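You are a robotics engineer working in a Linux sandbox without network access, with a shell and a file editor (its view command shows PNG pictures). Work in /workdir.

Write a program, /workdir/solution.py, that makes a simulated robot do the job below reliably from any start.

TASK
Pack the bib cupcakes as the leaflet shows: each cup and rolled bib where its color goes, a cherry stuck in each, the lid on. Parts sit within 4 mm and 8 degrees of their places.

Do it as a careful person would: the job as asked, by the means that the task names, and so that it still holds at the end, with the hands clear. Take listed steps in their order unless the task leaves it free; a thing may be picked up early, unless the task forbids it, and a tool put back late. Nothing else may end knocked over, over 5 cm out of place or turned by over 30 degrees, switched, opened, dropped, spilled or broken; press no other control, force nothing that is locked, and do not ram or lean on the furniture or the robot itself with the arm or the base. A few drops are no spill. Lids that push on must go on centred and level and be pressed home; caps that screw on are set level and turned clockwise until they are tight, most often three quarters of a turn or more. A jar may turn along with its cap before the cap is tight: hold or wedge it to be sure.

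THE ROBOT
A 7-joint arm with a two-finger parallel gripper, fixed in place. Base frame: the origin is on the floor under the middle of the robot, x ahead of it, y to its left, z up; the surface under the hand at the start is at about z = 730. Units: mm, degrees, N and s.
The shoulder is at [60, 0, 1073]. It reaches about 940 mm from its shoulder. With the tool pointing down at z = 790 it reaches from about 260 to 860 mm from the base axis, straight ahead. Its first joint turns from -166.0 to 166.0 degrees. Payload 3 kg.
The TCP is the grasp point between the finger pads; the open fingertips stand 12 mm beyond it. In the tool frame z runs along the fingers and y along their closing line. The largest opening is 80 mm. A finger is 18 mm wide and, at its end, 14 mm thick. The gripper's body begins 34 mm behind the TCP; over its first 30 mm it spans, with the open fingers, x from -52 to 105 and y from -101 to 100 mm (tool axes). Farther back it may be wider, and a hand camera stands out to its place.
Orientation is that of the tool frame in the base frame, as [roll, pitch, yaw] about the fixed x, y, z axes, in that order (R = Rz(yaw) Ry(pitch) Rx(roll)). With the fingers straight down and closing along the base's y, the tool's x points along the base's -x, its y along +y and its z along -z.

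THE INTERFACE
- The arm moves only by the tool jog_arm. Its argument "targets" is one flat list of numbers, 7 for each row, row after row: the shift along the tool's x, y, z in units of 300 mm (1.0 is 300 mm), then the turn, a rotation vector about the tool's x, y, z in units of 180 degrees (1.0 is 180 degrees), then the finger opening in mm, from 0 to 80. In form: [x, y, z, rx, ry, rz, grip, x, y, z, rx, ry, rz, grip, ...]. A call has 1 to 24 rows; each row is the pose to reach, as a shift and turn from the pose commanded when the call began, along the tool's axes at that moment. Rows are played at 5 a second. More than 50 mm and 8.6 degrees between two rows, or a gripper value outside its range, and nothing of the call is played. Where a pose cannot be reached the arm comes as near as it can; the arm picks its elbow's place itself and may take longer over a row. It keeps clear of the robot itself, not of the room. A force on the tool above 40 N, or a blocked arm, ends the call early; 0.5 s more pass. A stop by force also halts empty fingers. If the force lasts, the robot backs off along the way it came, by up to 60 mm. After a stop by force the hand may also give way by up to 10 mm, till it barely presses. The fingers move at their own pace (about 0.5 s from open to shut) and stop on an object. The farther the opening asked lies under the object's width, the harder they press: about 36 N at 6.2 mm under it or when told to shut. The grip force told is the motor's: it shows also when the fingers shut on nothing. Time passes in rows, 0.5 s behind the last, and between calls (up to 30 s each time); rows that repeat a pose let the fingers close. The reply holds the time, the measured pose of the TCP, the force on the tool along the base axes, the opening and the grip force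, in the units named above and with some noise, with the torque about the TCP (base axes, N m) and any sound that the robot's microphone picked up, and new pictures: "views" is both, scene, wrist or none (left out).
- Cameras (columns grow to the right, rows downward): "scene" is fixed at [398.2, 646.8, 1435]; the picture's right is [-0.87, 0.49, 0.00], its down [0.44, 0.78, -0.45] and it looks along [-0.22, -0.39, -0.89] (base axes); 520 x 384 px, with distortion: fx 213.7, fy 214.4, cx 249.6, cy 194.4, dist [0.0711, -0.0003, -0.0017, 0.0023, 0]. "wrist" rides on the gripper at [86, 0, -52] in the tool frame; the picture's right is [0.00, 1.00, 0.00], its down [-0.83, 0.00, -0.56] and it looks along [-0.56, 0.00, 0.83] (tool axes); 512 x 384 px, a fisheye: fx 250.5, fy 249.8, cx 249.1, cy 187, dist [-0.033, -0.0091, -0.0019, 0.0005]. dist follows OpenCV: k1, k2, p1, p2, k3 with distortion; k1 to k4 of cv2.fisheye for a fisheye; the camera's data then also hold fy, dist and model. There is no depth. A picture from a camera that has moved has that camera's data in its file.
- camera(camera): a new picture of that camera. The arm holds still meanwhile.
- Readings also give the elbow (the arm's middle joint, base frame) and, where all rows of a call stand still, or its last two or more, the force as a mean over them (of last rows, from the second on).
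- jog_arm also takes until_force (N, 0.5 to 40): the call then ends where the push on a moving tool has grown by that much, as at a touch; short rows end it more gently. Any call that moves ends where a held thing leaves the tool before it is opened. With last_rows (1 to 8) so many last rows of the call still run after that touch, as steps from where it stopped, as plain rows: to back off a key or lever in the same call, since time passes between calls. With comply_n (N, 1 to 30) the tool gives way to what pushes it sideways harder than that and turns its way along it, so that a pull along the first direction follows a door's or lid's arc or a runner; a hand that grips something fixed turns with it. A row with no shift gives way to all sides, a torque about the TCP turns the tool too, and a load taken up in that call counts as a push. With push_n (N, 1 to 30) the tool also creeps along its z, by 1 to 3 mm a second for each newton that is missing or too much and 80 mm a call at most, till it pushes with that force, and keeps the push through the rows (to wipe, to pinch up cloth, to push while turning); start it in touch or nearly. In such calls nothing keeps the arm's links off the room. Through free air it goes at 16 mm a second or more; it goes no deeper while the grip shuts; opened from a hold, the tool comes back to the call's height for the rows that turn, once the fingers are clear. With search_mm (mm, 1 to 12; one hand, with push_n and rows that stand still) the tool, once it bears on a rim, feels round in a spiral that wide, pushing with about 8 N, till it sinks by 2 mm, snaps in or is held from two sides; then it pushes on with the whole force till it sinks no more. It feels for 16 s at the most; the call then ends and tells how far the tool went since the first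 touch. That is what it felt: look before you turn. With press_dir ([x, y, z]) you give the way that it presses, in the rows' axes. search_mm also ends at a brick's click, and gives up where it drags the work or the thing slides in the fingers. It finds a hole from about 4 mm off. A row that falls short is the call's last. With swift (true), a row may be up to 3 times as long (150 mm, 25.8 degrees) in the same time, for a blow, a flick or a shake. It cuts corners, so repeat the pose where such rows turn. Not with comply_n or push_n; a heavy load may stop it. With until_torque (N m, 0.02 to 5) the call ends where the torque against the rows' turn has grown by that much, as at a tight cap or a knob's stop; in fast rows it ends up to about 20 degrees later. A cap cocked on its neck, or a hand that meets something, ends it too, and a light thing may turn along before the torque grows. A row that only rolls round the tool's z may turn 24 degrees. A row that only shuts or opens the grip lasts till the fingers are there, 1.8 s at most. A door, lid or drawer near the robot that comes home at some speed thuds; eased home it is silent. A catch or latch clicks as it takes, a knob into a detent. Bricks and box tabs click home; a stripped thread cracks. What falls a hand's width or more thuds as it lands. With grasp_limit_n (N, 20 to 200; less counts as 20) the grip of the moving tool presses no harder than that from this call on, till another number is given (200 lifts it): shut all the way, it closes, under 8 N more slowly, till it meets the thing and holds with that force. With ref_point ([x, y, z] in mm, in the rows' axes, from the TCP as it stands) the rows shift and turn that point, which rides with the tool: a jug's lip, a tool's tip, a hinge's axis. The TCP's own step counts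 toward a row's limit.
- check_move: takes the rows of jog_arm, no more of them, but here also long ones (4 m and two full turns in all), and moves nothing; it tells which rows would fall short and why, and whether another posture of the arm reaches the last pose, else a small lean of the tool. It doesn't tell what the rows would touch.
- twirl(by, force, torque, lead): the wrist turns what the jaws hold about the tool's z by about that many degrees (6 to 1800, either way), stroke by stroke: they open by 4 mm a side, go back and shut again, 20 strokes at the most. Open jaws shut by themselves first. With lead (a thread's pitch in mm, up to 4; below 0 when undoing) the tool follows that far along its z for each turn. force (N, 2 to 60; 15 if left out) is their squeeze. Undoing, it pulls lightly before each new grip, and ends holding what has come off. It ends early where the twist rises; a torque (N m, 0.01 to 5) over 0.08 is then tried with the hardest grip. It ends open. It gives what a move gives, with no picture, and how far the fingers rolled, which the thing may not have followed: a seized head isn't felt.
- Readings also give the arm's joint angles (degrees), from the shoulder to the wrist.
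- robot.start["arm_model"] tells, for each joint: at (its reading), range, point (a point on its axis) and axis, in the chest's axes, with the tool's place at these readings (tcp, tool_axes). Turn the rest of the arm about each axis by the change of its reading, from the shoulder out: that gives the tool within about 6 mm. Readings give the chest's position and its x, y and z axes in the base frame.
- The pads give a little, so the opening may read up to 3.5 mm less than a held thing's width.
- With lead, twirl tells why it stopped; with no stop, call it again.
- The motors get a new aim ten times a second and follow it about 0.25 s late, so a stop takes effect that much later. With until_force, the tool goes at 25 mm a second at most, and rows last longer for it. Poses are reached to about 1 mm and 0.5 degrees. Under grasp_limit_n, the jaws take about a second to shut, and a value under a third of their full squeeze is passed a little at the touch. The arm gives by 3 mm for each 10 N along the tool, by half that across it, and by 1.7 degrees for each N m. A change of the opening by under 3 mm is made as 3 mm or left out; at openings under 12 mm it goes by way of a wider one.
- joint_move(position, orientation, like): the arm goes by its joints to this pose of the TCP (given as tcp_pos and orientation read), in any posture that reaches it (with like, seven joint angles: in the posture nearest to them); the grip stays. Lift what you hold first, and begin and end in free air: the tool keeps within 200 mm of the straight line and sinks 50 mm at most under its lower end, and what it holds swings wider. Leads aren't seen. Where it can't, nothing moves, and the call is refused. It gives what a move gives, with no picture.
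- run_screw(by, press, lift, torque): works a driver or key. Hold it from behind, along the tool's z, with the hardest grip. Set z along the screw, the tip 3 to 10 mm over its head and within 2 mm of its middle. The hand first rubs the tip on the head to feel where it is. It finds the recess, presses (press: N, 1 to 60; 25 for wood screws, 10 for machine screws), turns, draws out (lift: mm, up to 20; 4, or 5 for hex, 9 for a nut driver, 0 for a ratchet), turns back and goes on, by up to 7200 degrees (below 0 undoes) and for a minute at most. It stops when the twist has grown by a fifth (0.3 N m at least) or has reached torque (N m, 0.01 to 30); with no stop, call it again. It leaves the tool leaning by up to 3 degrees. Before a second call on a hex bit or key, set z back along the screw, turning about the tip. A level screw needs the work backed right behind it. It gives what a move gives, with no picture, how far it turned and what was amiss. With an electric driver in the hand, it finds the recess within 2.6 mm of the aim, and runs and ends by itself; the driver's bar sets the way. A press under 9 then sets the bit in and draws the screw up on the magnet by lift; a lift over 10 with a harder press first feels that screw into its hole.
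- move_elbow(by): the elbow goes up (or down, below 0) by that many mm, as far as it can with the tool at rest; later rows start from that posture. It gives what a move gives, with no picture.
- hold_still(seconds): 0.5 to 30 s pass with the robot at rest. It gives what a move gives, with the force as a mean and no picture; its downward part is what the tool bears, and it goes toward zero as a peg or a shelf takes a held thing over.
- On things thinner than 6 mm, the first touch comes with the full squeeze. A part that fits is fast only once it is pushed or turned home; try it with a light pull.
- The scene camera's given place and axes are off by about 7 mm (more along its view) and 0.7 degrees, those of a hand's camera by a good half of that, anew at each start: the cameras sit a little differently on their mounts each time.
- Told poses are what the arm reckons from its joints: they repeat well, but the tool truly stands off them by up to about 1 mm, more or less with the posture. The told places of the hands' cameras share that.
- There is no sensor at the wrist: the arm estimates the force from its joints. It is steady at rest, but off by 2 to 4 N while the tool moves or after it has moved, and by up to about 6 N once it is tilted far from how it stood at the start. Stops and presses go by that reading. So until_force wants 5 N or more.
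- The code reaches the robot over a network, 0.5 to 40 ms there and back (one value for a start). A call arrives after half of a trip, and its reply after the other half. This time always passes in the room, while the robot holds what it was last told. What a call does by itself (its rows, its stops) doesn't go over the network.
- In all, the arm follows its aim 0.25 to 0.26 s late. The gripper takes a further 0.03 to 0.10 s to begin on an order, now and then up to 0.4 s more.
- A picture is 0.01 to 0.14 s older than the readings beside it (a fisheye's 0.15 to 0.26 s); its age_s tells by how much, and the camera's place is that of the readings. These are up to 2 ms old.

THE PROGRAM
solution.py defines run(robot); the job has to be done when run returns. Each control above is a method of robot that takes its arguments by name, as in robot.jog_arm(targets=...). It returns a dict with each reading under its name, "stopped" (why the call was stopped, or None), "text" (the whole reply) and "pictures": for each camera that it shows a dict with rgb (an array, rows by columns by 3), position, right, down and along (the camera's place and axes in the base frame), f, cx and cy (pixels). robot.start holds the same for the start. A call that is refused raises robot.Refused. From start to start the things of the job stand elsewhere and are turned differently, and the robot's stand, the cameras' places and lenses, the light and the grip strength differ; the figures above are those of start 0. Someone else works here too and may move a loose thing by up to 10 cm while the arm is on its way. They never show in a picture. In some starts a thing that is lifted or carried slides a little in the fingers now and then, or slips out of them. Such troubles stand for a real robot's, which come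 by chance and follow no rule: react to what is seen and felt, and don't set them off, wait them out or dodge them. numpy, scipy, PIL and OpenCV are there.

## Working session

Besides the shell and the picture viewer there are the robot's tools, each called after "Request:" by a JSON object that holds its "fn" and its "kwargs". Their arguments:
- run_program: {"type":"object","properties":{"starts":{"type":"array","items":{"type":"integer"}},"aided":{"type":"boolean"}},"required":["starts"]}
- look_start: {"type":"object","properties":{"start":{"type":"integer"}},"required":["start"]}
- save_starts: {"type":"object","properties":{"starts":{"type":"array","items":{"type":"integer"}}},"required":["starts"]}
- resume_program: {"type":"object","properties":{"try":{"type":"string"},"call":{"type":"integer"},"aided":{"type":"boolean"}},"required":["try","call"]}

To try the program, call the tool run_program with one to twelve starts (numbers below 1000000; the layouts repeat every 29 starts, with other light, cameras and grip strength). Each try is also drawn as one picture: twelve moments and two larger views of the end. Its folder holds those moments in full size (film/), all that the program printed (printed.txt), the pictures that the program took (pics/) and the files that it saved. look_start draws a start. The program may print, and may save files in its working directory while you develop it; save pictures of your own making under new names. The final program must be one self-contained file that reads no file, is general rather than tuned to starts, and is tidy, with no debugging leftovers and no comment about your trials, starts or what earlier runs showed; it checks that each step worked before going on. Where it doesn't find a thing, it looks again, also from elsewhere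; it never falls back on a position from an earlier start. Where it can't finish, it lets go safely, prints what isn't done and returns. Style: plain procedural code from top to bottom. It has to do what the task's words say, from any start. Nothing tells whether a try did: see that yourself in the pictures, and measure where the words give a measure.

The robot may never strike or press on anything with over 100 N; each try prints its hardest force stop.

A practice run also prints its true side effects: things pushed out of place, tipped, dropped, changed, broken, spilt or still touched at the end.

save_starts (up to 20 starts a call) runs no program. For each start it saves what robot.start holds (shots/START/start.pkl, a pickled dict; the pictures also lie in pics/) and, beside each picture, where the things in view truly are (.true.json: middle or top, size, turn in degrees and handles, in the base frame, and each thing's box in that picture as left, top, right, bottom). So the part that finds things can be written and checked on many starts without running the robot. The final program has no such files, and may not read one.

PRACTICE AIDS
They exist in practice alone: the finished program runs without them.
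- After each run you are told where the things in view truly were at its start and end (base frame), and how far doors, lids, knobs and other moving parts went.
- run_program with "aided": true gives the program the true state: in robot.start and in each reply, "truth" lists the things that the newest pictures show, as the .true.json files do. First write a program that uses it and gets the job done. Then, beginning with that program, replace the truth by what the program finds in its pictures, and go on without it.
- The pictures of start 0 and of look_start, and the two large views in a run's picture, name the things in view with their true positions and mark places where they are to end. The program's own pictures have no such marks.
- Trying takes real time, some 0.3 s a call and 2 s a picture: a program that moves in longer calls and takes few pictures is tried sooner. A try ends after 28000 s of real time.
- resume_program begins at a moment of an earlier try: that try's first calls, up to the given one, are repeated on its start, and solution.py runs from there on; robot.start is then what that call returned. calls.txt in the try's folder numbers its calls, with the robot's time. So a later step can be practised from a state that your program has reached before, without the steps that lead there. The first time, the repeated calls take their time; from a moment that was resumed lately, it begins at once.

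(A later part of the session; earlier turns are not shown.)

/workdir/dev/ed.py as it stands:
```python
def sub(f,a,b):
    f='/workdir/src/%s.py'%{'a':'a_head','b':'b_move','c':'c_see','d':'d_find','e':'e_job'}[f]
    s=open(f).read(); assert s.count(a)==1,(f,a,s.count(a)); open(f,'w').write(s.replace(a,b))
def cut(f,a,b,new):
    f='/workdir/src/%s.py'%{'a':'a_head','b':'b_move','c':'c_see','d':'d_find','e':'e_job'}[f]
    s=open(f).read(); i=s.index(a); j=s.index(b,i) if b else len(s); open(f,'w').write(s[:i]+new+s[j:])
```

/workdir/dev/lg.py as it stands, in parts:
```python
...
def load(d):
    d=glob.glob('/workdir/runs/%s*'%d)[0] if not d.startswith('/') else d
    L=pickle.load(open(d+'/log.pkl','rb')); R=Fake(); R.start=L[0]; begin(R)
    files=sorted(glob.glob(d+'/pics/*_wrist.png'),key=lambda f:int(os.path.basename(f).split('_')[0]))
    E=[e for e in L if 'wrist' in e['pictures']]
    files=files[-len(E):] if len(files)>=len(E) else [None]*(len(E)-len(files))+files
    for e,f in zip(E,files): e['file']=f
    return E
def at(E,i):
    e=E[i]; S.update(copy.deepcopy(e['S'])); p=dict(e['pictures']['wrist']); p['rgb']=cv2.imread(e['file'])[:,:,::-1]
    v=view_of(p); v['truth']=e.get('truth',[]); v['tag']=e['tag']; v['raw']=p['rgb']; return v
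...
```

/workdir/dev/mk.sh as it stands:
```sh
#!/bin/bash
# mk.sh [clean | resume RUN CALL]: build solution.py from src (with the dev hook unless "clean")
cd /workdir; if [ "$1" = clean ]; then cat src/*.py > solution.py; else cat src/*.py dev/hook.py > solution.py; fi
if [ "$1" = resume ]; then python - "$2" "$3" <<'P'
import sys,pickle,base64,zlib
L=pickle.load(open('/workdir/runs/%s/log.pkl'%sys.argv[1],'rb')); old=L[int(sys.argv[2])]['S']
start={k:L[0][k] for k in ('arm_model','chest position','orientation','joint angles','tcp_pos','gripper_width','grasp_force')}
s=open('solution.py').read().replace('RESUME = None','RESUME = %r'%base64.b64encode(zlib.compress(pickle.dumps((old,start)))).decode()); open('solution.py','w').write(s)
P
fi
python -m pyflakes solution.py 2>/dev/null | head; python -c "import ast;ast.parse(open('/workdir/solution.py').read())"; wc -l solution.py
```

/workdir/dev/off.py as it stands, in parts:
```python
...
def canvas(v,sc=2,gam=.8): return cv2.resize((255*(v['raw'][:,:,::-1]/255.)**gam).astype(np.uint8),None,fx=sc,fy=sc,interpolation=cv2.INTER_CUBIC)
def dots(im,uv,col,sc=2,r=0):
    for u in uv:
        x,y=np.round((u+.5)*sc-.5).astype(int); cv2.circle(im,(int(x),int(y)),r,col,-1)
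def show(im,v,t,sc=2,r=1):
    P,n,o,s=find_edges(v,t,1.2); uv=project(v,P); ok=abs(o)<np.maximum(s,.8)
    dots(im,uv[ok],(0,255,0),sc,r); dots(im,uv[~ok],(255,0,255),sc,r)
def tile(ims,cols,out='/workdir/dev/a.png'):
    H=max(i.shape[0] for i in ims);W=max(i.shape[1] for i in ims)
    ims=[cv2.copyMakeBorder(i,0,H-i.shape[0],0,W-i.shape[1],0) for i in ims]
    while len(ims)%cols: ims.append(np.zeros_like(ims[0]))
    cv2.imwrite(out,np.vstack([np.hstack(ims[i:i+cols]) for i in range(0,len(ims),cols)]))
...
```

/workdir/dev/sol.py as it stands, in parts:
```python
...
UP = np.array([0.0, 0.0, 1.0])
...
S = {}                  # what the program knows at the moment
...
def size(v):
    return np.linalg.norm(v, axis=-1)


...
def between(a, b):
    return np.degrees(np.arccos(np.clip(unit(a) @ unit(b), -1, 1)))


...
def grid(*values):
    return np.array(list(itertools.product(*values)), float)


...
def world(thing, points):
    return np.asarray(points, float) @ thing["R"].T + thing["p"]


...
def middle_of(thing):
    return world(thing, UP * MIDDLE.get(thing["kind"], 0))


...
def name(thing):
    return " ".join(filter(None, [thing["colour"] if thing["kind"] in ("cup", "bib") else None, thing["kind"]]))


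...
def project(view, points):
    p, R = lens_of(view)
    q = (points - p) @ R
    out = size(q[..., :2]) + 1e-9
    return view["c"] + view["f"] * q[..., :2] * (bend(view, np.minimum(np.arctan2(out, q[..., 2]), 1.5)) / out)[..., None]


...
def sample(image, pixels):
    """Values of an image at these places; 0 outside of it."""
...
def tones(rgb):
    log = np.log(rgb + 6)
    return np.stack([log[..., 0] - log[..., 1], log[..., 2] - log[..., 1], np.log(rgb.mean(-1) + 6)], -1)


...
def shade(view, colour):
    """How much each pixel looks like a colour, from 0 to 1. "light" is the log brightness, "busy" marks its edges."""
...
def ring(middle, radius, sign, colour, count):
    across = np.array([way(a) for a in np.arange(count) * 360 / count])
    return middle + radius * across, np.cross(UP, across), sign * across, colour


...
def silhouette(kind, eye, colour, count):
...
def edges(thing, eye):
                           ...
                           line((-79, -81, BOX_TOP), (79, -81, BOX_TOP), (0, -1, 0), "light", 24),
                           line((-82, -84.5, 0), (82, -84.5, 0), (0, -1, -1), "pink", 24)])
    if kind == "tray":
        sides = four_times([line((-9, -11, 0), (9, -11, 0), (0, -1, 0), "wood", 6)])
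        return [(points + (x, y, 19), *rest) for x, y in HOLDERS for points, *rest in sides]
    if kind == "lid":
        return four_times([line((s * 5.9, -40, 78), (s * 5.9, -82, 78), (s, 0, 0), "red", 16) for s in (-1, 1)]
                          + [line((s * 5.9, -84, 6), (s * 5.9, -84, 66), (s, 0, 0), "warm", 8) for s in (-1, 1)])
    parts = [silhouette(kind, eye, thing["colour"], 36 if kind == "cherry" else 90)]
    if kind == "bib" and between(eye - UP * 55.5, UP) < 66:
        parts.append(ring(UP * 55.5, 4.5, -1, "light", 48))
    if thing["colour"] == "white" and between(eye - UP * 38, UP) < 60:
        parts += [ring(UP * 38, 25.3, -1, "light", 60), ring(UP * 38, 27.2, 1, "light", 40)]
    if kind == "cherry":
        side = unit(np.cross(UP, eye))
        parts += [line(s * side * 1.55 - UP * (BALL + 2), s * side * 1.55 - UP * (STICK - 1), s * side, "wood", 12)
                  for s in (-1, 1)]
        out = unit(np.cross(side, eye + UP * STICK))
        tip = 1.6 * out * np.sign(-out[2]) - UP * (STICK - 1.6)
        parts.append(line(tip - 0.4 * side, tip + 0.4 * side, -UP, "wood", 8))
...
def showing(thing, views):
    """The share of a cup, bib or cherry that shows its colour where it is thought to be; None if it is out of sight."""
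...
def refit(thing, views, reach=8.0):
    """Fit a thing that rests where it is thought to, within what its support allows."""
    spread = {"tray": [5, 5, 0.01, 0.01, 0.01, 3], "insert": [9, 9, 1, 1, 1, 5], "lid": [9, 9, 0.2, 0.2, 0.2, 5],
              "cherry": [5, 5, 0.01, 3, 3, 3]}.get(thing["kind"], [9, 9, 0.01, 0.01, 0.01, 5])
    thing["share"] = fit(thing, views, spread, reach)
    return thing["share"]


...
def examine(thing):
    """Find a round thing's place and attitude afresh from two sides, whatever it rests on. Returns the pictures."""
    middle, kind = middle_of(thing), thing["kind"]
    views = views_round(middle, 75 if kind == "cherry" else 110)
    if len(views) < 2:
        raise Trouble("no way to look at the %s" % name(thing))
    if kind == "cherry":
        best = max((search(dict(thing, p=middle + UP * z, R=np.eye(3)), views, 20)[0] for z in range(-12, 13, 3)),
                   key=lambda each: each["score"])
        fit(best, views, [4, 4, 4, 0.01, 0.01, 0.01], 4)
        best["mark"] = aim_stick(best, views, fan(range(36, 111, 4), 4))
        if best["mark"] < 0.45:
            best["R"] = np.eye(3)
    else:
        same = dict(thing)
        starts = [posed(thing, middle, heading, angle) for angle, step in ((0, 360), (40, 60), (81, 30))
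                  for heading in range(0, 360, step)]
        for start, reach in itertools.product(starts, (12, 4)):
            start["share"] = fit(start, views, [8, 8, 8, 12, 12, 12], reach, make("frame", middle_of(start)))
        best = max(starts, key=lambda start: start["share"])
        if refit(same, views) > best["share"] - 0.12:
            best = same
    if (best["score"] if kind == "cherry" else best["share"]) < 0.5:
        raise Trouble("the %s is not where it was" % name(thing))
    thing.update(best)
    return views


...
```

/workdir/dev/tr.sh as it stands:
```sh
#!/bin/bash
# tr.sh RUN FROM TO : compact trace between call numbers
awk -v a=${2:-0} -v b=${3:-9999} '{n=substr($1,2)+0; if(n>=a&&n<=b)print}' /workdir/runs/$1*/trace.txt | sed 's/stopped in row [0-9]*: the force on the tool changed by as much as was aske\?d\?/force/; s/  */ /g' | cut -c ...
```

```bash
cd /workdir/dev; cat > q19.py <<'E'
from lg import *
for run in "024_start60 024_start70 024_start72 025_start118 025_start121 025_start137 023_start70 023_start72 022_start70".split():
    E=load(run)
    for i,e in enumerate(E):
        if e['tag'].endswith('confirm/inspect'):
            t=e['S']['things'][-1]
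            if name(t)=='green bib': print(run,i)
E
python q19.py
```

```text
024_start60 34
024_start70 32
025_start118 36
025_start121 34
025_start137 117
022_start70 30
```

```bash
cd /workdir/dev; python lg.py 022_start70 2 1.6 1 30 29; ls ../runs/022_start70; ./tr.sh 022_start70 0 999 150 | tail -12
```

```text
calls.txt
film
film.png
log.pkl
pics
printed.txt
solution.py
trace.txt
c71 p28 take/check_near: fit green bib 0.67 err [0. 0.3 0. ] lean 0.0/0
c77 p28 pack_round: took green bib pose [530. 248. 865. 30. 0. 0.] w 45.8 j [ 43. 17. -15. 131. 8. 32. -8.]
c79 p29 bring/measure_load: fit green bib 0.72 err [0.3 0.1 1.2] lean 0.2/0
c79 p29 pack_round/bring: load [-0.1 0.2 44.1] [-0.0, 0.0, -1.0] w 45.8
c79 p29 pack_round/bring: fit box 0.54 err [-1.1 1.7 -0. ] yaw 0.5 lean 0.0/0
c81 p29 pack_round: seated pose [185.5 692.4 785.6 29.3 0.1 0.1] dz 0.5 F [0.4 1.6 2.2] j [82. 49. -2. 88. 3. 43. 49.]
c86 p30 confirm/inspect: fit box 0.82 err [-0.5 0.9 -0. ] yaw 0.4 lean 0.0/0
c86 p30 pack_round/confirm: fit green bib 0.45 err [-1.9 2.1 -1. ] lean 0.0/0
c88 p31 pack_round: tray [('blue bib', 0.78), ('pink bib', 0.79), ('yellow bib', 0.63), ('brown cup', 0.98), ('white cup', 0.47), ('white cup', 0.49)]
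c90 p32 take/check_near: fit blue bib 0.64 err [-1.3 -1.1 -0. ] lean 0.0/0
c96 p32 pack_round: took blue bib pose [679. 270. 865. 30. 0. -0.] w 46.4 j [ 37. 37. -15. 97. 13. 47. -14.]
c96 p32 pack_round/bring: TROUBLE no way to carry the blue bib
```

View /workdir/dev/a.png

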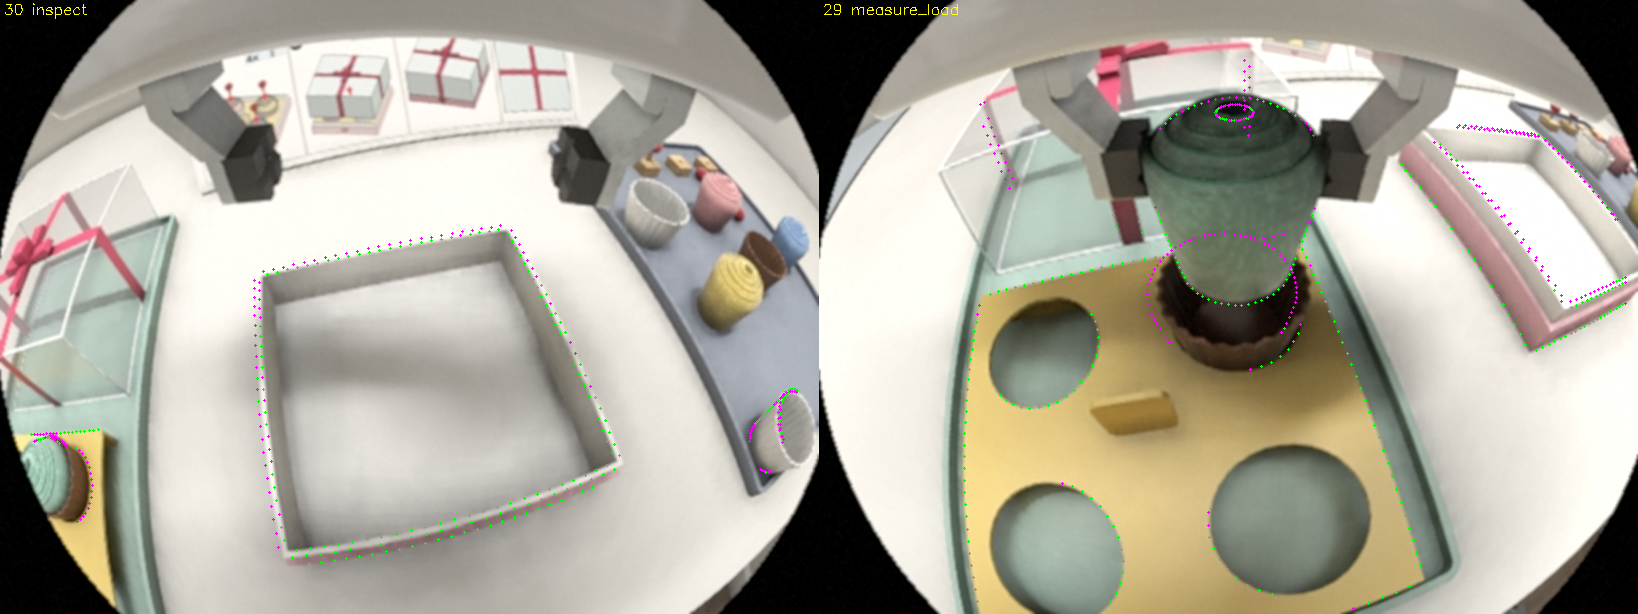

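```bash
cd /workdir/dev; cp -r ../src src_ctx5; python - <<'E'
from ed import *
sub('c','''    parts = [silhouette(kind, eye, thing["colour"], 36 if kind == "cherry" else 90)]
    if kind == "bib" and between(eye - UP * 55.5, UP) < 66:
        parts.append(ring(UP * 55.5, 4.5, -1, "light", 48))
''','''    funnel = ring(UP * 55.5, 4.5, -1, "light", 48)
    if kind == "bib" and thing.get("packed"):
        return [funnel]     # its outline lies too near the rim of its cup
    parts = [silhouette(kind, eye, thing["colour"], 36 if kind == "cherry" else 90)]
    if kind == "bib" and between(eye - UP * 55.5, UP) < 66:
        parts.append(funnel)
''')
sub('d','if best["mark"] < 0.45:','if best["mark"] < 0.6:')
E
./mk.sh
```

```text
1742 solution.py
```

Request:
{"fn": "run_program", "kwargs": {"starts": [121,137,150,166], "aided": true}}

```text
start 121: the program ran to its end; ended at 1318 s after 602 calls; force stops 0; side effects: none; picture: runs/026_start121/film.png
truly, at the start (base frame, mm): cupcake box middle [368.0, 553.0, 748.0], turned 107.0 degrees; card insert middle [172.0, 700.0, 759.0], turned -44.0 degrees; clear lid middle [306.0, 839.0, 783.0], turned -44.0 degrees; baking cup middle [507.0, 342.0, 754.0], turned -45.0 degrees; rolled bib middle [699.0, 416.0, 763.0], turned -45.0 degrees; felt cherry pick middle [768.0, 372.0, 741.0], turned 165.0 degrees; baking cup middle [615.0, 201.0, 754.0], turned -19.0 degrees; rolled bib middle [573.0, 408.0, 763.0], turned 25.0 degrees; felt cherry pick middle [682.0, 511.0, 741.0], turned 53.0 degrees; baking cup middle [632.0, 349.0, 754.0], turned -45.0 degrees; rolled bib middle [566.0, 283.0, 763.0], turned 95.0 degrees; felt cherry pick middle [743.0, 437.0, 741.0], turned -174.0 degrees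; baking cup middle [643.0, 462.0, 754.0], turned 135.0 degrees; rolled bib middle [691.0, 291.0, 763.0], turned 165.0 degrees; felt cherry pick middle [713.0, 475.0, 741.0], turned 6.0 degrees; bib tray middle [661.0, 378.0, 739.0], turned -45.0 degrees
truly, at the end (base frame, mm): cupcake box middle [372.0, 555.0, 748.0], turned 107.0 degrees; card insert middle [372.0, 556.0, 758.0], turned -73.0 degrees; clear lid middle [306.0, 839.0, 783.0], turned -44.0 degrees; baking cup middle [400.0, 606.0, 753.0], turned 2.0 degrees; rolled bib middle [345.0, 508.0, 765.0], turned -39.0 degrees; felt cherry pick middle [424.0, 528.0, 791.0], turned -156.0 degrees; baking cup middle [422.0, 529.0, 753.0], turned -92.0 degrees; rolled bib middle [322.0, 582.0, 765.0], turned 26.0 degrees; felt cherry pick middle [344.0, 508.0, 791.0], turned -156.0 degrees; baking cup middle [321.0, 583.0, 753.0], turned -48.0 degrees; rolled bib middle [423.0, 528.0, 765.0], turned 95.0 degrees; felt cherry pick middle [401.0, 605.0, 791.0], turned 20.0 degrees; baking cup middle [346.0, 507.0, 753.0], turned 122.0 degrees; rolled bib middle [402.0, 606.0, 765.0], turned 170.0 degrees; felt cherry pick middle [322.0, 582.0, 791.0], turned 136.0 degrees; lid tray middle [241.0, 772.0, 736.0], turned -44.0 degrees
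Trouble: the white cup is not where it was.
Trouble: the white cup is not where it was.
Trouble: the white cup is not where it was.
Trouble: the white cup is not where it was.
Trouble: the white cup is not where it was.
Trouble: the white cup is not where it was.
Trouble: the white cup is not where it was.
Trouble: the white cup is not where it was.
Trouble: the pink bib does not go into its place.
Trouble: no way to set the pink bib down.
Trouble: the cherry is not where it was.
Trouble: the arm stopped: stopped in row 4: the held thing left the tool; the commanded pose is now the measured one.
Trouble: the cherry is not in its place.
Trouble: the cherry is not where it was.
Trouble: the cherry is not where it was.
Trouble: the cherry is not where it was.
Trouble: the cherry is not where it was.
Trouble: the cherry is not where it was.
Trouble: the cherry is not where it was.
Trouble: the cherry is not where it was.
Trouble: the cherry is not where it was.
Not done: the cherry at (40.5, 40.5) in the box.
Not done: the lid at (0, 0) in the box.

start 137: the program ran to its end; ended at 1256 s after 578 calls; force stops 0; side effects: none; picture: runs/026_start137/film.png
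truly, at the start (base frame, mm): cupcake box middle [368.0, 540.0, 748.0], turned 114.0 degrees; card insert middle [19.0, 727.0, 757.0], turned 48.0 degrees; clear lid middle [209.0, 805.0, 783.0], turned -38.0 degrees; baking cup middle [401.0, 306.0, 754.0], turned -45.0 degrees; rolled bib middle [593.0, 380.0, 763.0], turned -45.0 degrees; baking cup middle [518.0, 189.0, 754.0], turned -45.0 degrees; rolled bib middle [467.0, 373.0, 763.0], turned 25.0 degrees; felt cherry pick middle [654.0, 289.0, 741.0], turned 107.0 degrees; baking cup middle [526.0, 314.0, 754.0], turned -45.0 degrees; rolled bib middle [460.0, 247.0, 763.0], turned 95.0 degrees; felt cherry pick middle [655.0, 439.0, 741.0], turned -49.0 degrees; baking cup middle [534.0, 439.0, 754.0], turned -45.0 degrees; rolled bib middle [578.0, 234.0, 763.0], turned -16.0 degrees; felt cherry pick middle [652.0, 363.0, 741.0], turned -139.0 degrees; bib tray middle [555.0, 343.0, 739.0], turned -45.0 degrees
truly, at the end (base frame, mm): cupcake box middle [368.0, 538.0, 748.0], turned 114.0 degrees; card insert middle [367.0, 538.0, 758.0], turned 114.0 degrees; clear lid middle [209.0, 805.0, 783.0], turned -38.0 degrees; baking cup middle [346.0, 484.0, 753.0], turned -51.0 degrees; rolled bib middle [346.0, 484.0, 765.0], turned -50.0 degrees; felt cherry pick middle [237.0, 451.0, 736.0], turned -12.0 degrees; baking cup middle [314.0, 560.0, 753.0], turned -40.0 degrees; rolled bib middle [314.0, 560.0, 765.0], turned 34.0 degrees; felt cherry pick middle [345.0, 484.0, 791.0], turned -45.0 degrees; baking cup middle [422.0, 519.0, 753.0], turned -81.0 degrees; rolled bib middle [421.0, 520.0, 765.0], turned 103.0 degrees; felt cherry pick middle [387.0, 594.0, 791.0], turned -129.0 degrees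; baking cup middle [387.0, 593.0, 753.0], turned 12.0 degrees; rolled bib middle [386.0, 594.0, 765.0], turned -20.0 degrees; lid tray middle [151.0, 731.0, 736.0], turned -38.0 degrees
Trouble: the cherry is not in its place.
Trouble: the cherry is not where it was.
Trouble: the cherry is not where it was.
Trouble: the cherry is not where it was.
Trouble: the cherry is not where it was.
Trouble: the cherry is not where it was.
Trouble: the cherry is not where it was.
Trouble: the cherry is not where it was.
Trouble: the cherry is not where it was.
Trouble: the cherry is not where it was.
Not done: the cherry at (40.5, 40.5) in the box.
Not done: the lid at (0, 0) in the box.

start 150: the program ran to its end; ended at 967 s after 421 calls; force stops 0; side effects: none; picture: runs/026_start150/film.png
truly, at the start (base frame, mm): cupcake box middle [368.0, 553.0, 748.0], turned 107.0 degrees; card insert middle [172.0, 700.0, 759.0], turned -44.0 degrees; clear lid middle [306.0, 839.0, 783.0], turned -44.0 degrees; baking cup middle [507.0, 342.0, 754.0], turned -45.0 degrees; rolled bib middle [699.0, 416.0, 763.0], turned -45.0 degrees; felt cherry pick middle [768.0, 372.0, 741.0], turned 165.0 degrees; baking cup middle [615.0, 201.0, 754.0], turned -19.0 degrees; rolled bib middle [573.0, 408.0, 763.0], turned 25.0 degrees; felt cherry pick middle [682.0, 511.0, 741.0], turned 53.0 degrees; baking cup middle [632.0, 349.0, 754.0], turned -45.0 degrees; rolled bib middle [566.0, 283.0, 763.0], turned 95.0 degrees; felt cherry pick middle [743.0, 437.0, 741.0], turned -174.0 degrees; baking cup middle [643.0, 462.0, 754.0], turned 135.0 degrees; rolled bib middle [691.0, 291.0, 763.0], turned 165.0 degrees; felt cherry pick middle [713.0, 475.0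, 741.0], turned 6.0 degrees
truly, at the end (base frame, mm): cupcake box middle [368.0, 552.0, 748.0], turned 107.0 degrees; card insert middle [368.0, 552.0, 758.0], turned -73.0 degrees; clear lid middle [367.0, 552.0, 800.0], turned -73.0 degrees; baking cup middle [396.0, 605.0, 753.0], turned 3.0 degrees; rolled bib middle [342.0, 502.0, 765.0], turned -42.0 degrees; felt cherry pick middle [418.0, 529.0, 791.0], turned -162.0 degrees; baking cup middle [418.0, 527.0, 753.0], turned 118.0 degrees; rolled bib middle [318.0, 580.0, 765.0], turned 28.0 degrees; felt cherry pick middle [396.0, 605.0, 791.0], turned -125.0 degrees; baking cup middle [317.0, 580.0, 753.0], turned -42.0 degrees; rolled bib middle [418.0, 528.0, 765.0], turned 96.0 degrees; felt cherry pick middle [342.0, 502.0, 791.0], turned -163.0 degrees; baking cup middle [342.0, 502.0, 753.0], turned 136.0 degrees; rolled bib middle [397.0, 604.0, 765.0], turned 167.0 degrees; felt cherry pick middle [319.0, 580.0, 791.0], turned -161.0 degrees; lid tray middle [241.0, 772.0, 736.0], turned -44.0 degrees
Trouble: the white cup is not where it was.
Trouble: the white cup is not where it was.
Trouble: the white cup is not where it was.
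The box is packed.

start 166: the program ran to its end; ended at 905 s after 402 calls; force stops 0; side effects: none; picture: runs/026_start166/film.png
truly, at the start (base frame, mm): cupcake box middle [368.0, 540.0, 748.0], turned 114.0 degrees; card insert middle [19.0, 727.0, 757.0], turned 48.0 degrees; clear lid middle [209.0, 805.0, 783.0], turned -38.0 degrees; baking cup middle [401.0, 306.0, 754.0], turned -45.0 degrees; rolled bib middle [593.0, 380.0, 763.0], turned -45.0 degrees; felt cherry pick middle [561.0, 492.0, 741.0], turned -106.0 degrees; baking cup middle [518.0, 189.0, 754.0], turned -45.0 degrees; rolled bib middle [467.0, 373.0, 763.0], turned 25.0 degrees; felt cherry pick middle [654.0, 289.0, 741.0], turned 107.0 degrees; baking cup middle [526.0, 314.0, 754.0], turned -45.0 degrees; rolled bib middle [460.0, 247.0, 763.0], turned 95.0 degrees; felt cherry pick middle [655.0, 439.0, 741.0], turned -49.0 degrees; baking cup middle [534.0, 439.0, 754.0], turned -45.0 degrees; rolled bib middle [578.0, 234.0, 763.0], turned -16.0 degrees; felt cherry pick middle [652.0, 363.0, 741.0], turned -139.0 degrees; bib tray middle [555.0, 343.0, 739.0], turned -45.0 degrees
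truly, at the end (base frame, mm): cupcake box middle [368.0, 539.0, 748.0], turned 114.0 degrees; card insert middle [368.0, 540.0, 758.0], turned 115.0 degrees; clear lid middle [368.0, 539.0, 800.0], turned -66.0 degrees; baking cup middle [349.0, 486.0, 753.0], turned -53.0 degrees; rolled bib middle [349.0, 486.0, 765.0], turned -49.0 degrees; felt cherry pick middle [350.0, 486.0, 791.0], turned -170.0 degrees; baking cup middle [315.0, 561.0, 753.0], turned -49.0 degrees; rolled bib middle [315.0, 560.0, 765.0], turned 18.0 degrees; felt cherry pick middle [315.0, 559.0, 791.0], turned -18.0 degrees; baking cup middle [421.0, 520.0, 753.0], turned 99.0 degrees; rolled bib middle [422.0, 520.0, 765.0], turned 91.0 degrees; felt cherry pick middle [387.0, 593.0, 791.0], turned -152.0 degrees; baking cup middle [387.0, 594.0, 753.0], turned -94.0 degrees; rolled bib middle [387.0, 593.0, 765.0], turned -23.0 degrees; felt cherry pick middle [423.0, 519.0, 791.0], turned -138.0 degrees; bib tray middle [555.0, 343.0, 739.0], turned -45.0 degrees
Trouble: the brown cup is not where it was.
The box is packed.
```

```bash
cd /workdir/dev; ./tr.sh 026_start121 0 999 170 | grep -v 'fit box' | awk 'NR>8' | head -75
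```

```text
c33 p12 bring/lower: STOP force [367.4 553.3 773. ] F [ 1.3 -1. 1.9] w 1.9
c33 p12 bring: seated pose [367.4 553.3 773. 106.8 -0.5 -0.1] dz 0.2 j [ 52. 41. 9. 106. -12. 34. -38.]
c38 p13 confirm: fit insert 0.83 err [-0.4 1.3 -0.3] yaw -0.2 lean 0.2/0
c40 p14 : tray [('green bib', 0.95), ('blue bib', 0.77), ('pink bib', 0.78), ('yellow bib', 0.81), ('brown cup', 0.91), ('brown cup', 0.93), ('white cup', 0.72), ('white 
c42 p15 take/check_near: fit brown cup 0.99 err [0.2 0.6 0. ] lean 0.0/0
c47 p15 : took brown cup pose [628. 178. 857. 30. 0. 10.] w 3.2 j [ 21. 27. -5. 115. 18. 42. -27.]
c49 p16 bring: load [-0.1 19.4 41.4] [0.01, 0.17, -0.99] w 3.2 err [ 0.1 1. -0. ] lean 1.3/1 0.95 0.95 1
c49 p16 bring: fit insert 0.92 err [-0.1 1.2 -0.3] yaw -0.2 lean 0.2/0
c51 p16 bring: seated pose [400.4 507. 772.1 -43.3 -1. 9.7] dz 0.6 j [ 70. 38. -12. 118. 21. 16. 85.]
c56 p17 confirm: fit brown cup 0.90 err [-1.7 0.7 -0. ] lean 0.0/0
c58 p18 : tray [('green bib', 0.99), ('blue bib', 0.83), ('pink bib', 0.78), ('yellow bib', 0.86), ('brown cup', 0.88), ('white cup', 0.67), ('white cup', 0.61)]
c60 p19 take/check_near: fit white cup 0.79 err [-0.6 0. 0. ] lean 0.0/0
c65 p19 : took white cup pose [493. 364. 857. 30. -0. -9.] w 3.0 j [ 56. 23. -14. 122. -6. 37. 18.]
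c67 p20 bring: load [ 0. -18.5 39.4] [0.03, -0.18, -0.98] w 3.0 err [-0.8 -0.3 1.9] lean 1.7/1 0.85 0.85 1
c67 p20 bring: fit insert 0.73 err [-0.5 1.6 -0.3] yaw -0.3 lean 0.2/0
c69 p20 bring: seated pose [371.1 610.9 771.4 76.8 -1.8 -10.3] dz 1.9 j [ 66. 48. -2. 92. -15. 40. -1.]
c74 p21 confirm: fit white cup 0.72 err [-0.4 0.6 -0. ] lean 0.0/0
c76 p22 : tray [('green bib', 0.93), ('blue bib', 0.79), ('pink bib', 0.75), ('yellow bib', 0.85), ('brown cup', 0.91), ('white cup', 0.62)]
c78 p23 take/check_near: fit white cup 0.79 err [0.1 1. 0. ] lean 0.0/0
c78 p23 take/check_near: TROUBLE the white cup is not where it was
c81 p24 : tray [('green bib', 0.98), ('blue bib', 0.73), ('pink bib', 0.76), ('yellow bib', 0.87), ('brown cup', 0.9), ('white cup', 0.65)]
c83 p25 take/check_near: fit white cup 0.74 err [-0.1 1.1 0. ] lean 0.0/0
c83 p25 take/check_near: TROUBLE the white cup is not where it was
c86 p26 : tray [('green bib', 1.0), ('blue bib', 0.78), ('pink bib', 0.8), ('yellow bib', 0.75), ('brown cup', 0.87), ('white cup', 0.65)]
c88 p27 take/check_near: fit white cup 0.79 err [0.1 1.4 0. ] lean 0.0/0
c88 p27 take/check_near: TROUBLE the white cup is not where it was
c95 p30 recover/find_flat: fit lid 0.89 err [-0.5 1. -2. ] yaw 0.1 lean 0.1/0
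c95 p30 recover/find_flat: fit lid 0.89 err [-0.5 1. -2. ] yaw 0.1 lean 0.0/0
c95 p30 recover/find_flat: fit lid 0.87 err [-1.3 -0.1 -0.4] yaw 0.1 lean 0.2/0
c95 p30 recover: find_flat lid [304.8 839. 734.6] err [-1.3 -0.1 -0.4] yaw 0.1 lean 0.2/0 {'score': 1.02, 'share': 0.87}
c97 p31 : tray [('green bib', 1.0), ('blue bib', 0.74), ('pink bib', 0.79), ('yellow bib', 0.83), ('brown cup', 0.88), ('white cup', 0.63)]
c99 p32 take/check_near: fit white cup 0.75 err [0.3 1.4 0. ] lean 0.0/0
c99 p32 take/check_near: TROUBLE the white cup is not where it was
c102 p33 : tray [('green bib', 1.0), ('blue bib', 0.73), ('pink bib', 0.73), ('yellow bib', 0.83), ('brown cup', 0.91), ('white cup', 0.59)]
c104 p34 take/check_near: fit white cup 0.79 err [0.4 1.3 0. ] lean 0.0/0
c104 p34 take/check_near: TROUBLE the white cup is not where it was
c107 p35 : tray [('green bib', 0.94), ('blue bib', 0.8), ('pink bib', 0.72), ('yellow bib', 0.84), ('brown cup', 0.9), ('white cup', 0.62)]
c109 p36 take/check_near: fit white cup 0.80 err [0.1 1.1 0. ] lean 0.0/0
c109 p36 take/check_near: TROUBLE the white cup is not where it was
c116 p39 recover/find_flat: fit lid 0.86 err [-0.5 0.9 -2.2] yaw 0.1 lean 0.1/0
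c116 p39 recover/find_flat: fit lid 0.86 err [-0.5 0.9 -2.2] yaw 0.1 lean 0.1/0
c116 p39 recover/find_flat: fit lid 0.85 err [-1.3 -0.4 -0.4] yaw 0.0 lean 0.2/0
c116 p39 recover: find_flat lid [304.8 838.7 734.6] err [-1.3 -0.4 -0.4] yaw 0.0 lean 0.2/0 {'score': 1.01, 'share': 0.85}
c118 p40 : tray [('green bib', 0.97), ('blue bib', 0.8), ('pink bib', 0.7), ('yellow bib', 0.83), ('brown cup', 0.9), ('white cup', 0.65)]
c120 p41 take/check_near: fit white cup 0.83 err [0.1 1.4 0. ] lean 0.0/0
c120 p41 take/check_near: TROUBLE the white cup is not where it was
c123 p42 : tray [('green bib', 0.99), ('blue bib', 0.77), ('pink bib', 0.8), ('yellow bib', 0.83), ('brown cup', 0.91), ('white cup', 0.61)]
c125 p43 take/check_near: fit white cup 0.77 err [0.3 1.1 0. ] lean 0.0/0
c125 p43 take/check_near: TROUBLE the white cup is not where it was
c128 p44 : tray [('green bib', 1.0), ('blue bib', 0.77), ('pink bib', 0.85), ('yellow bib', 0.8), ('brown cup', 0.89), ('white cup', 0.65)]
c130 p45 take/check_near: fit white cup 0.78 err [0.2 1.4 0. ] lean 0.0/0
c135 p45 : took white cup pose [633. 486. 858. 26. -0. -9.] w 3.2 j [ 50. 54. -12. 68. 1. 61. 16.]
c137 p46 bring: load [ 1.1 -18.3 40. ] [-0.0, -0.19, -0.98] w 3.2 err [-1.1 0.5 1.2] lean 0.7/1 0.92 0.92 1
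c137 p46 bring: fit insert 0.76 err [ 0.1 1.6 -0.3] yaw -0.2 lean 0.2/0
c139 p46 bring/lower: STOP force [334.6 527.8 772.2] F [ 2.1 -0.4 -1.6] w 3.2
c139 p46 bring: seated pose [334.6 527.8 772.2 16.6 0.4 -10.7] dz 2.3 j [ 75. 39. -12. 110. -0. 40. 49.]
c144 p47 confirm: fit white cup 0.84 err [-0.9 1. 0. ] lean 0.0/0
c146 p47 read_tray: elbow [ 31. 24. 2. 102. -1. 54. 3.] t 328.2 moved [-0.1 0.1 -0.2]
c147 p48 : tray [('green bib', 0.99), ('blue bib', 0.86), ('pink bib', 0.72), ('yellow bib', 0.83), ('brown cup', 0.91)]
c149 p49 take/check_near: fit brown cup 0.96 err [0.3 0.6 0. ] lean 0.0/0
c151 p50 take/check_near: fit brown cup 0.81 err [-0. 1.3 0. ] lean 0.0/0
c153 p51 take/check_near: fit brown cup 0.96 err [0.2 0.8 0. ] lean 0.0/0
c158 p51 : took brown cup pose [633. 324. 857. 4. -0. 10.] w 3.2 j [ 27. 33. 2. 106. 13. 38. 14.]
c160 p52 bring: load [-0.4 18.7 39.9] [0.02, 0.18, -0.98] w 3.2 err [-1.4 -0.1 0.3] lean 1.4/0 0.94 0.94 1
c160 p52 bring: fit insert 0.70 err [ 0. 0.3 -0.3] yaw -0.3 lean 0.2/0
c162 p52 bring: seated pose [319.4 555.3 772. 1.4 -1.7 10.4] dz 2.1 j [ 59. 37. 6. 117. 10. 17. 53.]
c167 p53 confirm: fit brown cup 0.86 err [-0.2 0.3 -0. ] lean 0.0/0
c169 p54 : tray [('green bib', 0.98), ('blue bib', 0.76), ('pink bib', 0.73), ('yellow bib', 0.83)]
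c171 p55 take/check_near: fit green bib 0.90 err [ 0.7 1.4 -0.8] lean 0.0/0
c176 p55 : took green bib pose [566. 284. 864. 32. -0. 0.] w 46.2 j [ 32. 23. -3. 121. 2. 36. -4.]
c178 p56 bring: load [ 1.5 -0.6 42.9] [0.01, 0.01, -1.0] w 46.2 err [-0.2 0.3 1.4] lean 0.7/1 0.84 0.84 1
c180 p56 bring: seated pose [420.5 526.7 784.6 31.9 -0.4 0.6] dz 4.7 j [ 54. 40. 2. 106. -1. 34. 24.]
c185 p57 confirm: fit green bib 1.00 err [ 0.3 0.8 -0. ] lean 0.0/0
c187 p58 : tray [('blue bib', 0.81), ('pink bib', 0.76), ('yellow bib', 0.88)]
c189 p59 take/check_near: fit blue bib 0.91 err [ 0.7 1. -0.8] lean 0.0/0
```

```bash
cd /workdir/dev; ./tr.sh 026_start121 190 999 170 | grep -v 'fit box' | grep -v 'find_flat: fit'| grep -v ': tray' | sed -n '8,90p'
```

```text
c216 p65 bring: load [ 3.1 0.3 38. ] [0.13, 0.01, -0.99] w 45.6 err [-5.4 -2. 6.6] lean 3.6/4 0.75 0.75 1
c218 p65 bring/lower: STOP force [348.7 506.6 786.3] F [ 1.8 -0.8 -0.2] w 45.6
c219 p65 bring: JAM pose [348.6 506.4 795.4 32.1 -8.1 0.6] dz 21.1 j [ 59. 34. 0. 114. 6. 40. 22.]
c221 p66 bring: load [ 3.3 0.3 37.3] [0.15, 0.01, -0.99] w 45.6 err [-5.3 -2.1 7.9] lean 0.6/8 0.73 0.73 1
c223 p66 bring/lower: STOP force [349.6 507.1 786.3] F [ 2.3 -2. 0.2] w 45.6
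c224 p66 bring: JAM pose [349.4 506.8 796.2 31.6 -8.5 0.9] dz 22.8 j [ 59. 34. 1. 113. 7. 40. 22.]
c226 p67 bring: load [ 3.5 0.3 37.7] [0.15, 0.02, -0.99] w 45.6 err [-5.6 -1.8 7.8] lean 0.2/8 0.75 0.75 1
c228 p67 bring/lower: STOP force [351.4 508.4 786.3] F [ 1.4 -1.1 1.6] w 45.6
c229 p67 bring: JAM pose [351.4 508.4 795.7 32.2 -8.9 1.2] dz 22.0 j [ 58. 34. 1. 112. 7. 41. 22.]
c231 p68 bring: load [ 3.3 0.4 37.4] [0.15, 0.02, -0.99] w 45.6 err [-5.3 -1.6 7.6] lean 0.3/8 0.73 0.73 1
c233 p68 bring/lower: STOP force [350.2 506.9 785.8] F [ 2. -1. -0.3] w 45.6
c234 p68 bring: JAM pose [350.1 506.8 795.1 32.1 -8.8 1.2] dz 21.6 j [ 58. 34. 2. 113. 6. 40. 22.]
c236 p69 bring: load [ 3.9 0.3 37.5] [0.14, 0.02, -0.99] w 45.6 err [-5.5 -2.4 8.2] lean 0.6/9 0.73 0.73 1
c238 p69 bring/lower: STOP force [350.9 509.7 787.2] F [ 0.1 0.3 -0.6] w 45.6
c239 p69 bring: JAM pose [350.8 509.5 797.3 32.1 -8. 1.2] dz 23.8 j [ 58. 34. 2. 113. 6. 40. 22.]
c241 p70 bring: load [ 4. 0.3 37.4] [0.15, 0.02, -0.99] w 45.6 err [-5.3 -2.2 7.5] lean 0.3/9 0.75 0.75 1
c243 p70 bring/lower: STOP force [352.2 509.6 786.1] F [1.4 0.2 0.8] w 45.6
c244 p70 bring: JAM pose [352. 508.7 796. 31.5 -8.5 0.8] dz 22.6 j [ 57. 34. 2. 112. 5. 41. 23.]
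c246 p71 bring: load [ 4.2 0.4 37.1] [0.16, 0.02, -0.99] w 45.6 err [-5.6 -2.2 7.9] lean 0.7/9 0.72 0.72 1
c248 p71 bring/lower: STOP force [354. 510.3 786.4] F [ 1.8 -0.3 0.8] w 45.6
c249 p71 bring: JAM pose [353.8 510. 796.3 32.1 -9. 1.1] dz 23.4 j [ 57. 35. 2. 112. 5. 41. 22.]
c249 p71 bring: TROUBLE the pink bib does not go into its place
c251 p71 bring: TROUBLE no way to set the pink bib down
c262 p73 take/check_near: fit pink bib 0.84 err [ 0.6 0.6 -0.8] lean 0.0/0
c267 p73 : took pink bib pose [700. 417. 864. 28. -0. -0.] w 44.6 j [36. 54. -4. 66. 4. 60. 3.]
c269 p74 bring: load [ 1.2 0.1 43. ] [0.02, 0.0, -1.0] w 44.6 err [-1. 0.4 1.9] lean 1.3/0 0.69 0.69 1
c271 p74 bring: seated pose [346.9 506.6 786.3 32. -1.3 0.1] dz 6.3 j [ 59. 33. 1. 118. 0. 30. 28.]
c276 p75 confirm: fit pink bib 0.98 err [ 0.3 0.3 -0. ] lean 0.0/0
c280 p77 take/check_near: fit yellow bib 0.86 err [ 1.4 1.4 -0.8] lean 0.0/0
c285 p77 : took yellow bib pose [574. 410. 864. 31. -0. -0.] w 45.9 j [ 43. 34. -5. 102. 4. 44. 5.]
c287 p78 bring: load [ 0.8 0. 43. ] [0.02, 0.0, -1.0] w 45.9 err [-0.9 0.5 1.1] lean 1.2/0 0.94 0.94 1
c289 p78 bring: seated pose [322.6 584.4 785.5 32.1 -1. -0.2] dz 5.5 j [ 66. 40. -0. 104. 1. 36. 33.]
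c294 p79 confirm: fit yellow bib 1.00 err [-0.2 1.4 -0. ] lean 0.0/0
c303 p83 : stick err [-0.3 1.2 0.1] dir -1 lean 78.0/78
c303 p83 : plan None 1.7s
c305 p84 take/check_near: fit cherry 0.96 err [-0.1 0.8 0.2] dir -0 lean 78.4/78
c310 p84 lay_out: took cherry pose [771. 385. 836. 75. 12. -0.] w 16.2 j [ 24. 62. 6. 58. 5. 52. -52.]
c312 p84 lay_out: STOP force [561.7 336.9 750.7] F [ 1.5 -0.2 -0.8] w 16.2
c319 p86 : examine cherry [561.2 337.2 743.3] err [0.3 0.6 0.1] dir 1 lean 80.0/78 {'score': 0.94, 'share': 0.96, 'mark': 0.86}
c324 p88 : stick err [0.3 0.7 0.1] dir 0 lean 78.0/78
c326 p89 take/check_near: fit cherry 1.00 err [ 0.4 0.9 -0. ] dir -1 lean 77.2/78
c331 p89 : took cherry pose [562. 337. 837. 49. -39. -0.] w 16.5 j [ 41. 52. -7. 73. -3. 93. -12.]
c332 p90 : load [-3.8 -0.4 6.2] [-0.67, 0.02, -0.74] w 16.5 err [0.1 0.6 0.6] dir -2 lean 81.0/79 0.98 0.98 1
c335 p91 bring: load [-3.8 0. 5.8] [-0.67, 0.03, -0.75] w 16.5 err [-0.2 -0.2 0.2] lean 0.9/3 0.98 0.98 1
c335 p91 bring: fit green bib 0.98 err [-1.5 4.5 -0. ] lean 0.0/0
c337 p91 bring/lower: STOP force [423. 526.4 829.1] F [0.3 1.3 3.1] w 16.5
c338 p91 bring: JAM pose [422.6 526.3 838.6 107. 41.8 1.8] dz 33.1 j [ 23. 36. 31. 115. 59. 23. -115.]
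c340 p92 bring: load [-3.7 0.1 6. ] [-0.66, 0.03, -0.75] w 16.5 err [-0.3 -0.5 0.3] lean 0.2/2 0.9 0.9 1
c340 p92 bring: fit green bib 0.98 err [-2. 4.3 -0. ] lean 0.0/0
c342 p92 bring/lower: STOP force [423.1 526.6 829.5] F [-0.3 0.7 4.4] w 16.5
c343 p92 bring: JAM pose [423.1 525.5 838.5 106.9 41.5 2.3] dz 32.8 j [ 23. 36. 30. 115. 58. 23. -114.]
c345 p93 bring: load [-3.9 0. 5.5] [-0.66, 0.03, -0.75] w 16.5 err [-0.1 0.1 1.1] lean 0.4/2 0.92 0.92 1
c345 p93 bring: fit green bib 0.96 err [-1.9 4.6 -0. ] lean 0.0/0
c347 p93 bring/lower: STOP force [423.1 528.9 829.3] F [1.2 0.9 3.6] w 16.5
c348 p93 bring: JAM pose [422.8 528.8 838.3 107.1 41.1 2. ] dz 33.0 j [ 24. 36. 30. 115. 57. 22. -113.]
c350 p94 bring: load [-4.1 0. 6. ] [-0.65, 0.03, -0.76] w 16.5 err [0. 0.6 0.4] lean 0.8/2 0.92 0.92 1
c350 p94 bring: fit green bib 1.00 err [-1.5 4.6 -0. ] lean 0.0/0
c352 p94 bring: seated pose [423.8 523.7 809.1 107. 40.3 2.2] dz 3.5 j [ 24. 40. 30. 114. 57. 21. -115.]
c359 p96 confirm: examine cherry [423.8 529. 803.7] err [-0.2 1. 0. ] lean 0.0/2 {'score': 0.94, 'share': 1.0, 'mark': 0.41}
c361 p96 read_tray: elbow [ 31. 24. 2. 103. -1. 53. 3.] t 763.5 moved [ 0.1 -0.1 0.7]
c369 p100 : stick err [0.1 0.4 0.1] dir 0 lean 78.0/78
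c369 p100 : plan None 0.1s
c369 p100 : plan None 0.7s
c374 p100 : swept to [696. 431. 743.8]
c378 p102 examine: TROUBLE the cherry is not where it was
c388 p106 : stick err [0.6 1.3 0.1] dir 1 lean 78.0/78
c388 p106 : plan None 0.2s
c390 p107 take/check_near: fit cherry 0.96 err [-0. 1. 0.3] dir 0 lean 78.9/78
c395 p107 lay_out: took cherry pose [740. 448. 835. 52. 12. 0.] w 16.2 j [ 35. 62. -4. 60. 10. 48. -25.]
c397 p107 lay_out: STOP force [558. 336.6 749.8] F [-0.1 -0.3 1.4] w 16.2
c404 p109 : examine cherry [561.1 337.4 743.4] err [-0.2 1.3 0.2] dir -2 lean 80.0/78 {'score': 0.95, 'share': 0.96, 'mark': 0.94}
c409 p111 : stick err [0.6 0.4 0.1] dir -1 lean 78.0/78
c411 p112 take/check_near: fit cherry 1.00 err [0.2 1.1 0. ] dir -1 lean 77.3/78
c416 p112 take: STOP stopped in row 4: the held thing left the tool; the commanded pose is [561.1 337.2 836.4] F [ 2.4 -2.2 -0.6] w 0.0
c416 p112 take: TROUBLE the arm stopped: stopped in row 4: the held thing left the tool; the commanded pose is now the measured one
c427 p116 : stick err [-0.4 1. 0.1] dir 31 lean 78.0/78
c430 p117 take/check_near: fit cherry 0.99 err [0.2 0.3 0. ] dir 31 lean 77.4/78
c435 p117 : took cherry pose [542. 373. 837. -27. -39. 0.] w 16.5 j [ 41. 42. -15. 93. 42. 76. 33.]
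c436 p118 : load [-3.9 0.1 6.2] [-0.64, -0.01, -0.77] w 16.5 err [0.1 0.5 0.4] dir 32 lean 78.4/78 1.0 1.0 1
c438 p119 bring: load [-4.2 0.2 5.6] [-0.63, 0.0, -0.77] w 16.5 err [-1.3 0.1 0.7] lean 0.1/0 0.98 0.98 1
c438 p119 bring: fit blue bib 0.96 err [2.8 0.2 0. ] lean 0.0/0
c440 p119 bring: seated pose [394.7 605.7 808.4 2.5 39.3 -0.1] dz 3.0 j [105. 55. -44. 104. -10. 20. 86.]
c447 p121 confirm: examine cherry [399.3 605.8 804. ] err [-1.7 0.8 0.3] lean 0.0/5 {'score': 0.95, 'share': 0.99, 'mark': 0.42}
```

```bash
cd /workdir/dev; cat > q20.py <<'E'
from lg import *
E=load('026_start121'); v=at(E,23)
t=min([t for t in S['things'] if t['kind']=='cup'],key=lambda t:size(middle_of(t)-S['pose'][:3]+UP*80))
refit(t,[v],8); print(showing(t,[v]))
im=canvas(v,1.5); show(im,v,t,1.5)
pts=world(t,grid([-1,0,1],[-1,0,1],[0])*12+UP*36); dots(im,project(v,pts),(0,0,255),1.5,2)
print((tones(sample(v['rgb'],project(v,pts)))-S['white']).round(2).tolist())
m=cv2.resize((255*np.dstack([shade(v,'slate'),shade(v,'white'),shade(v,'brown')])).astype(np.uint8),None,fx=1.5,fy=1.5)
tile([im[::-1,::-1].copy(),m[::-1,::-1].copy()],2)
E
python q20.py
```

```text
0.47758722
[[0.05000000074505806, -0.09000000357627869, -2.2799999713897705], [0.009999999776482582, -0.07999999821186066, -2.0], [0.09000000357627869, -0.07999999821186066, -2.3399999141693115], [0.05999999865889549, -0.07000000029802322, -1.5399999618530273], [0.10000000149011612, -0.11999999731779099, -2.009999990463257], [0.07999999821186066, -0.10000000149011612, -1.840000033378601], [0.05999999865889549, -0.10000000149011612, -1.4700000286102295], [0.07999999821186066, -0.07999999821186066, -1.3899999856948853], [0.07999999821186066, -0.07999999821186066, -1.5099999904632568]]
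```

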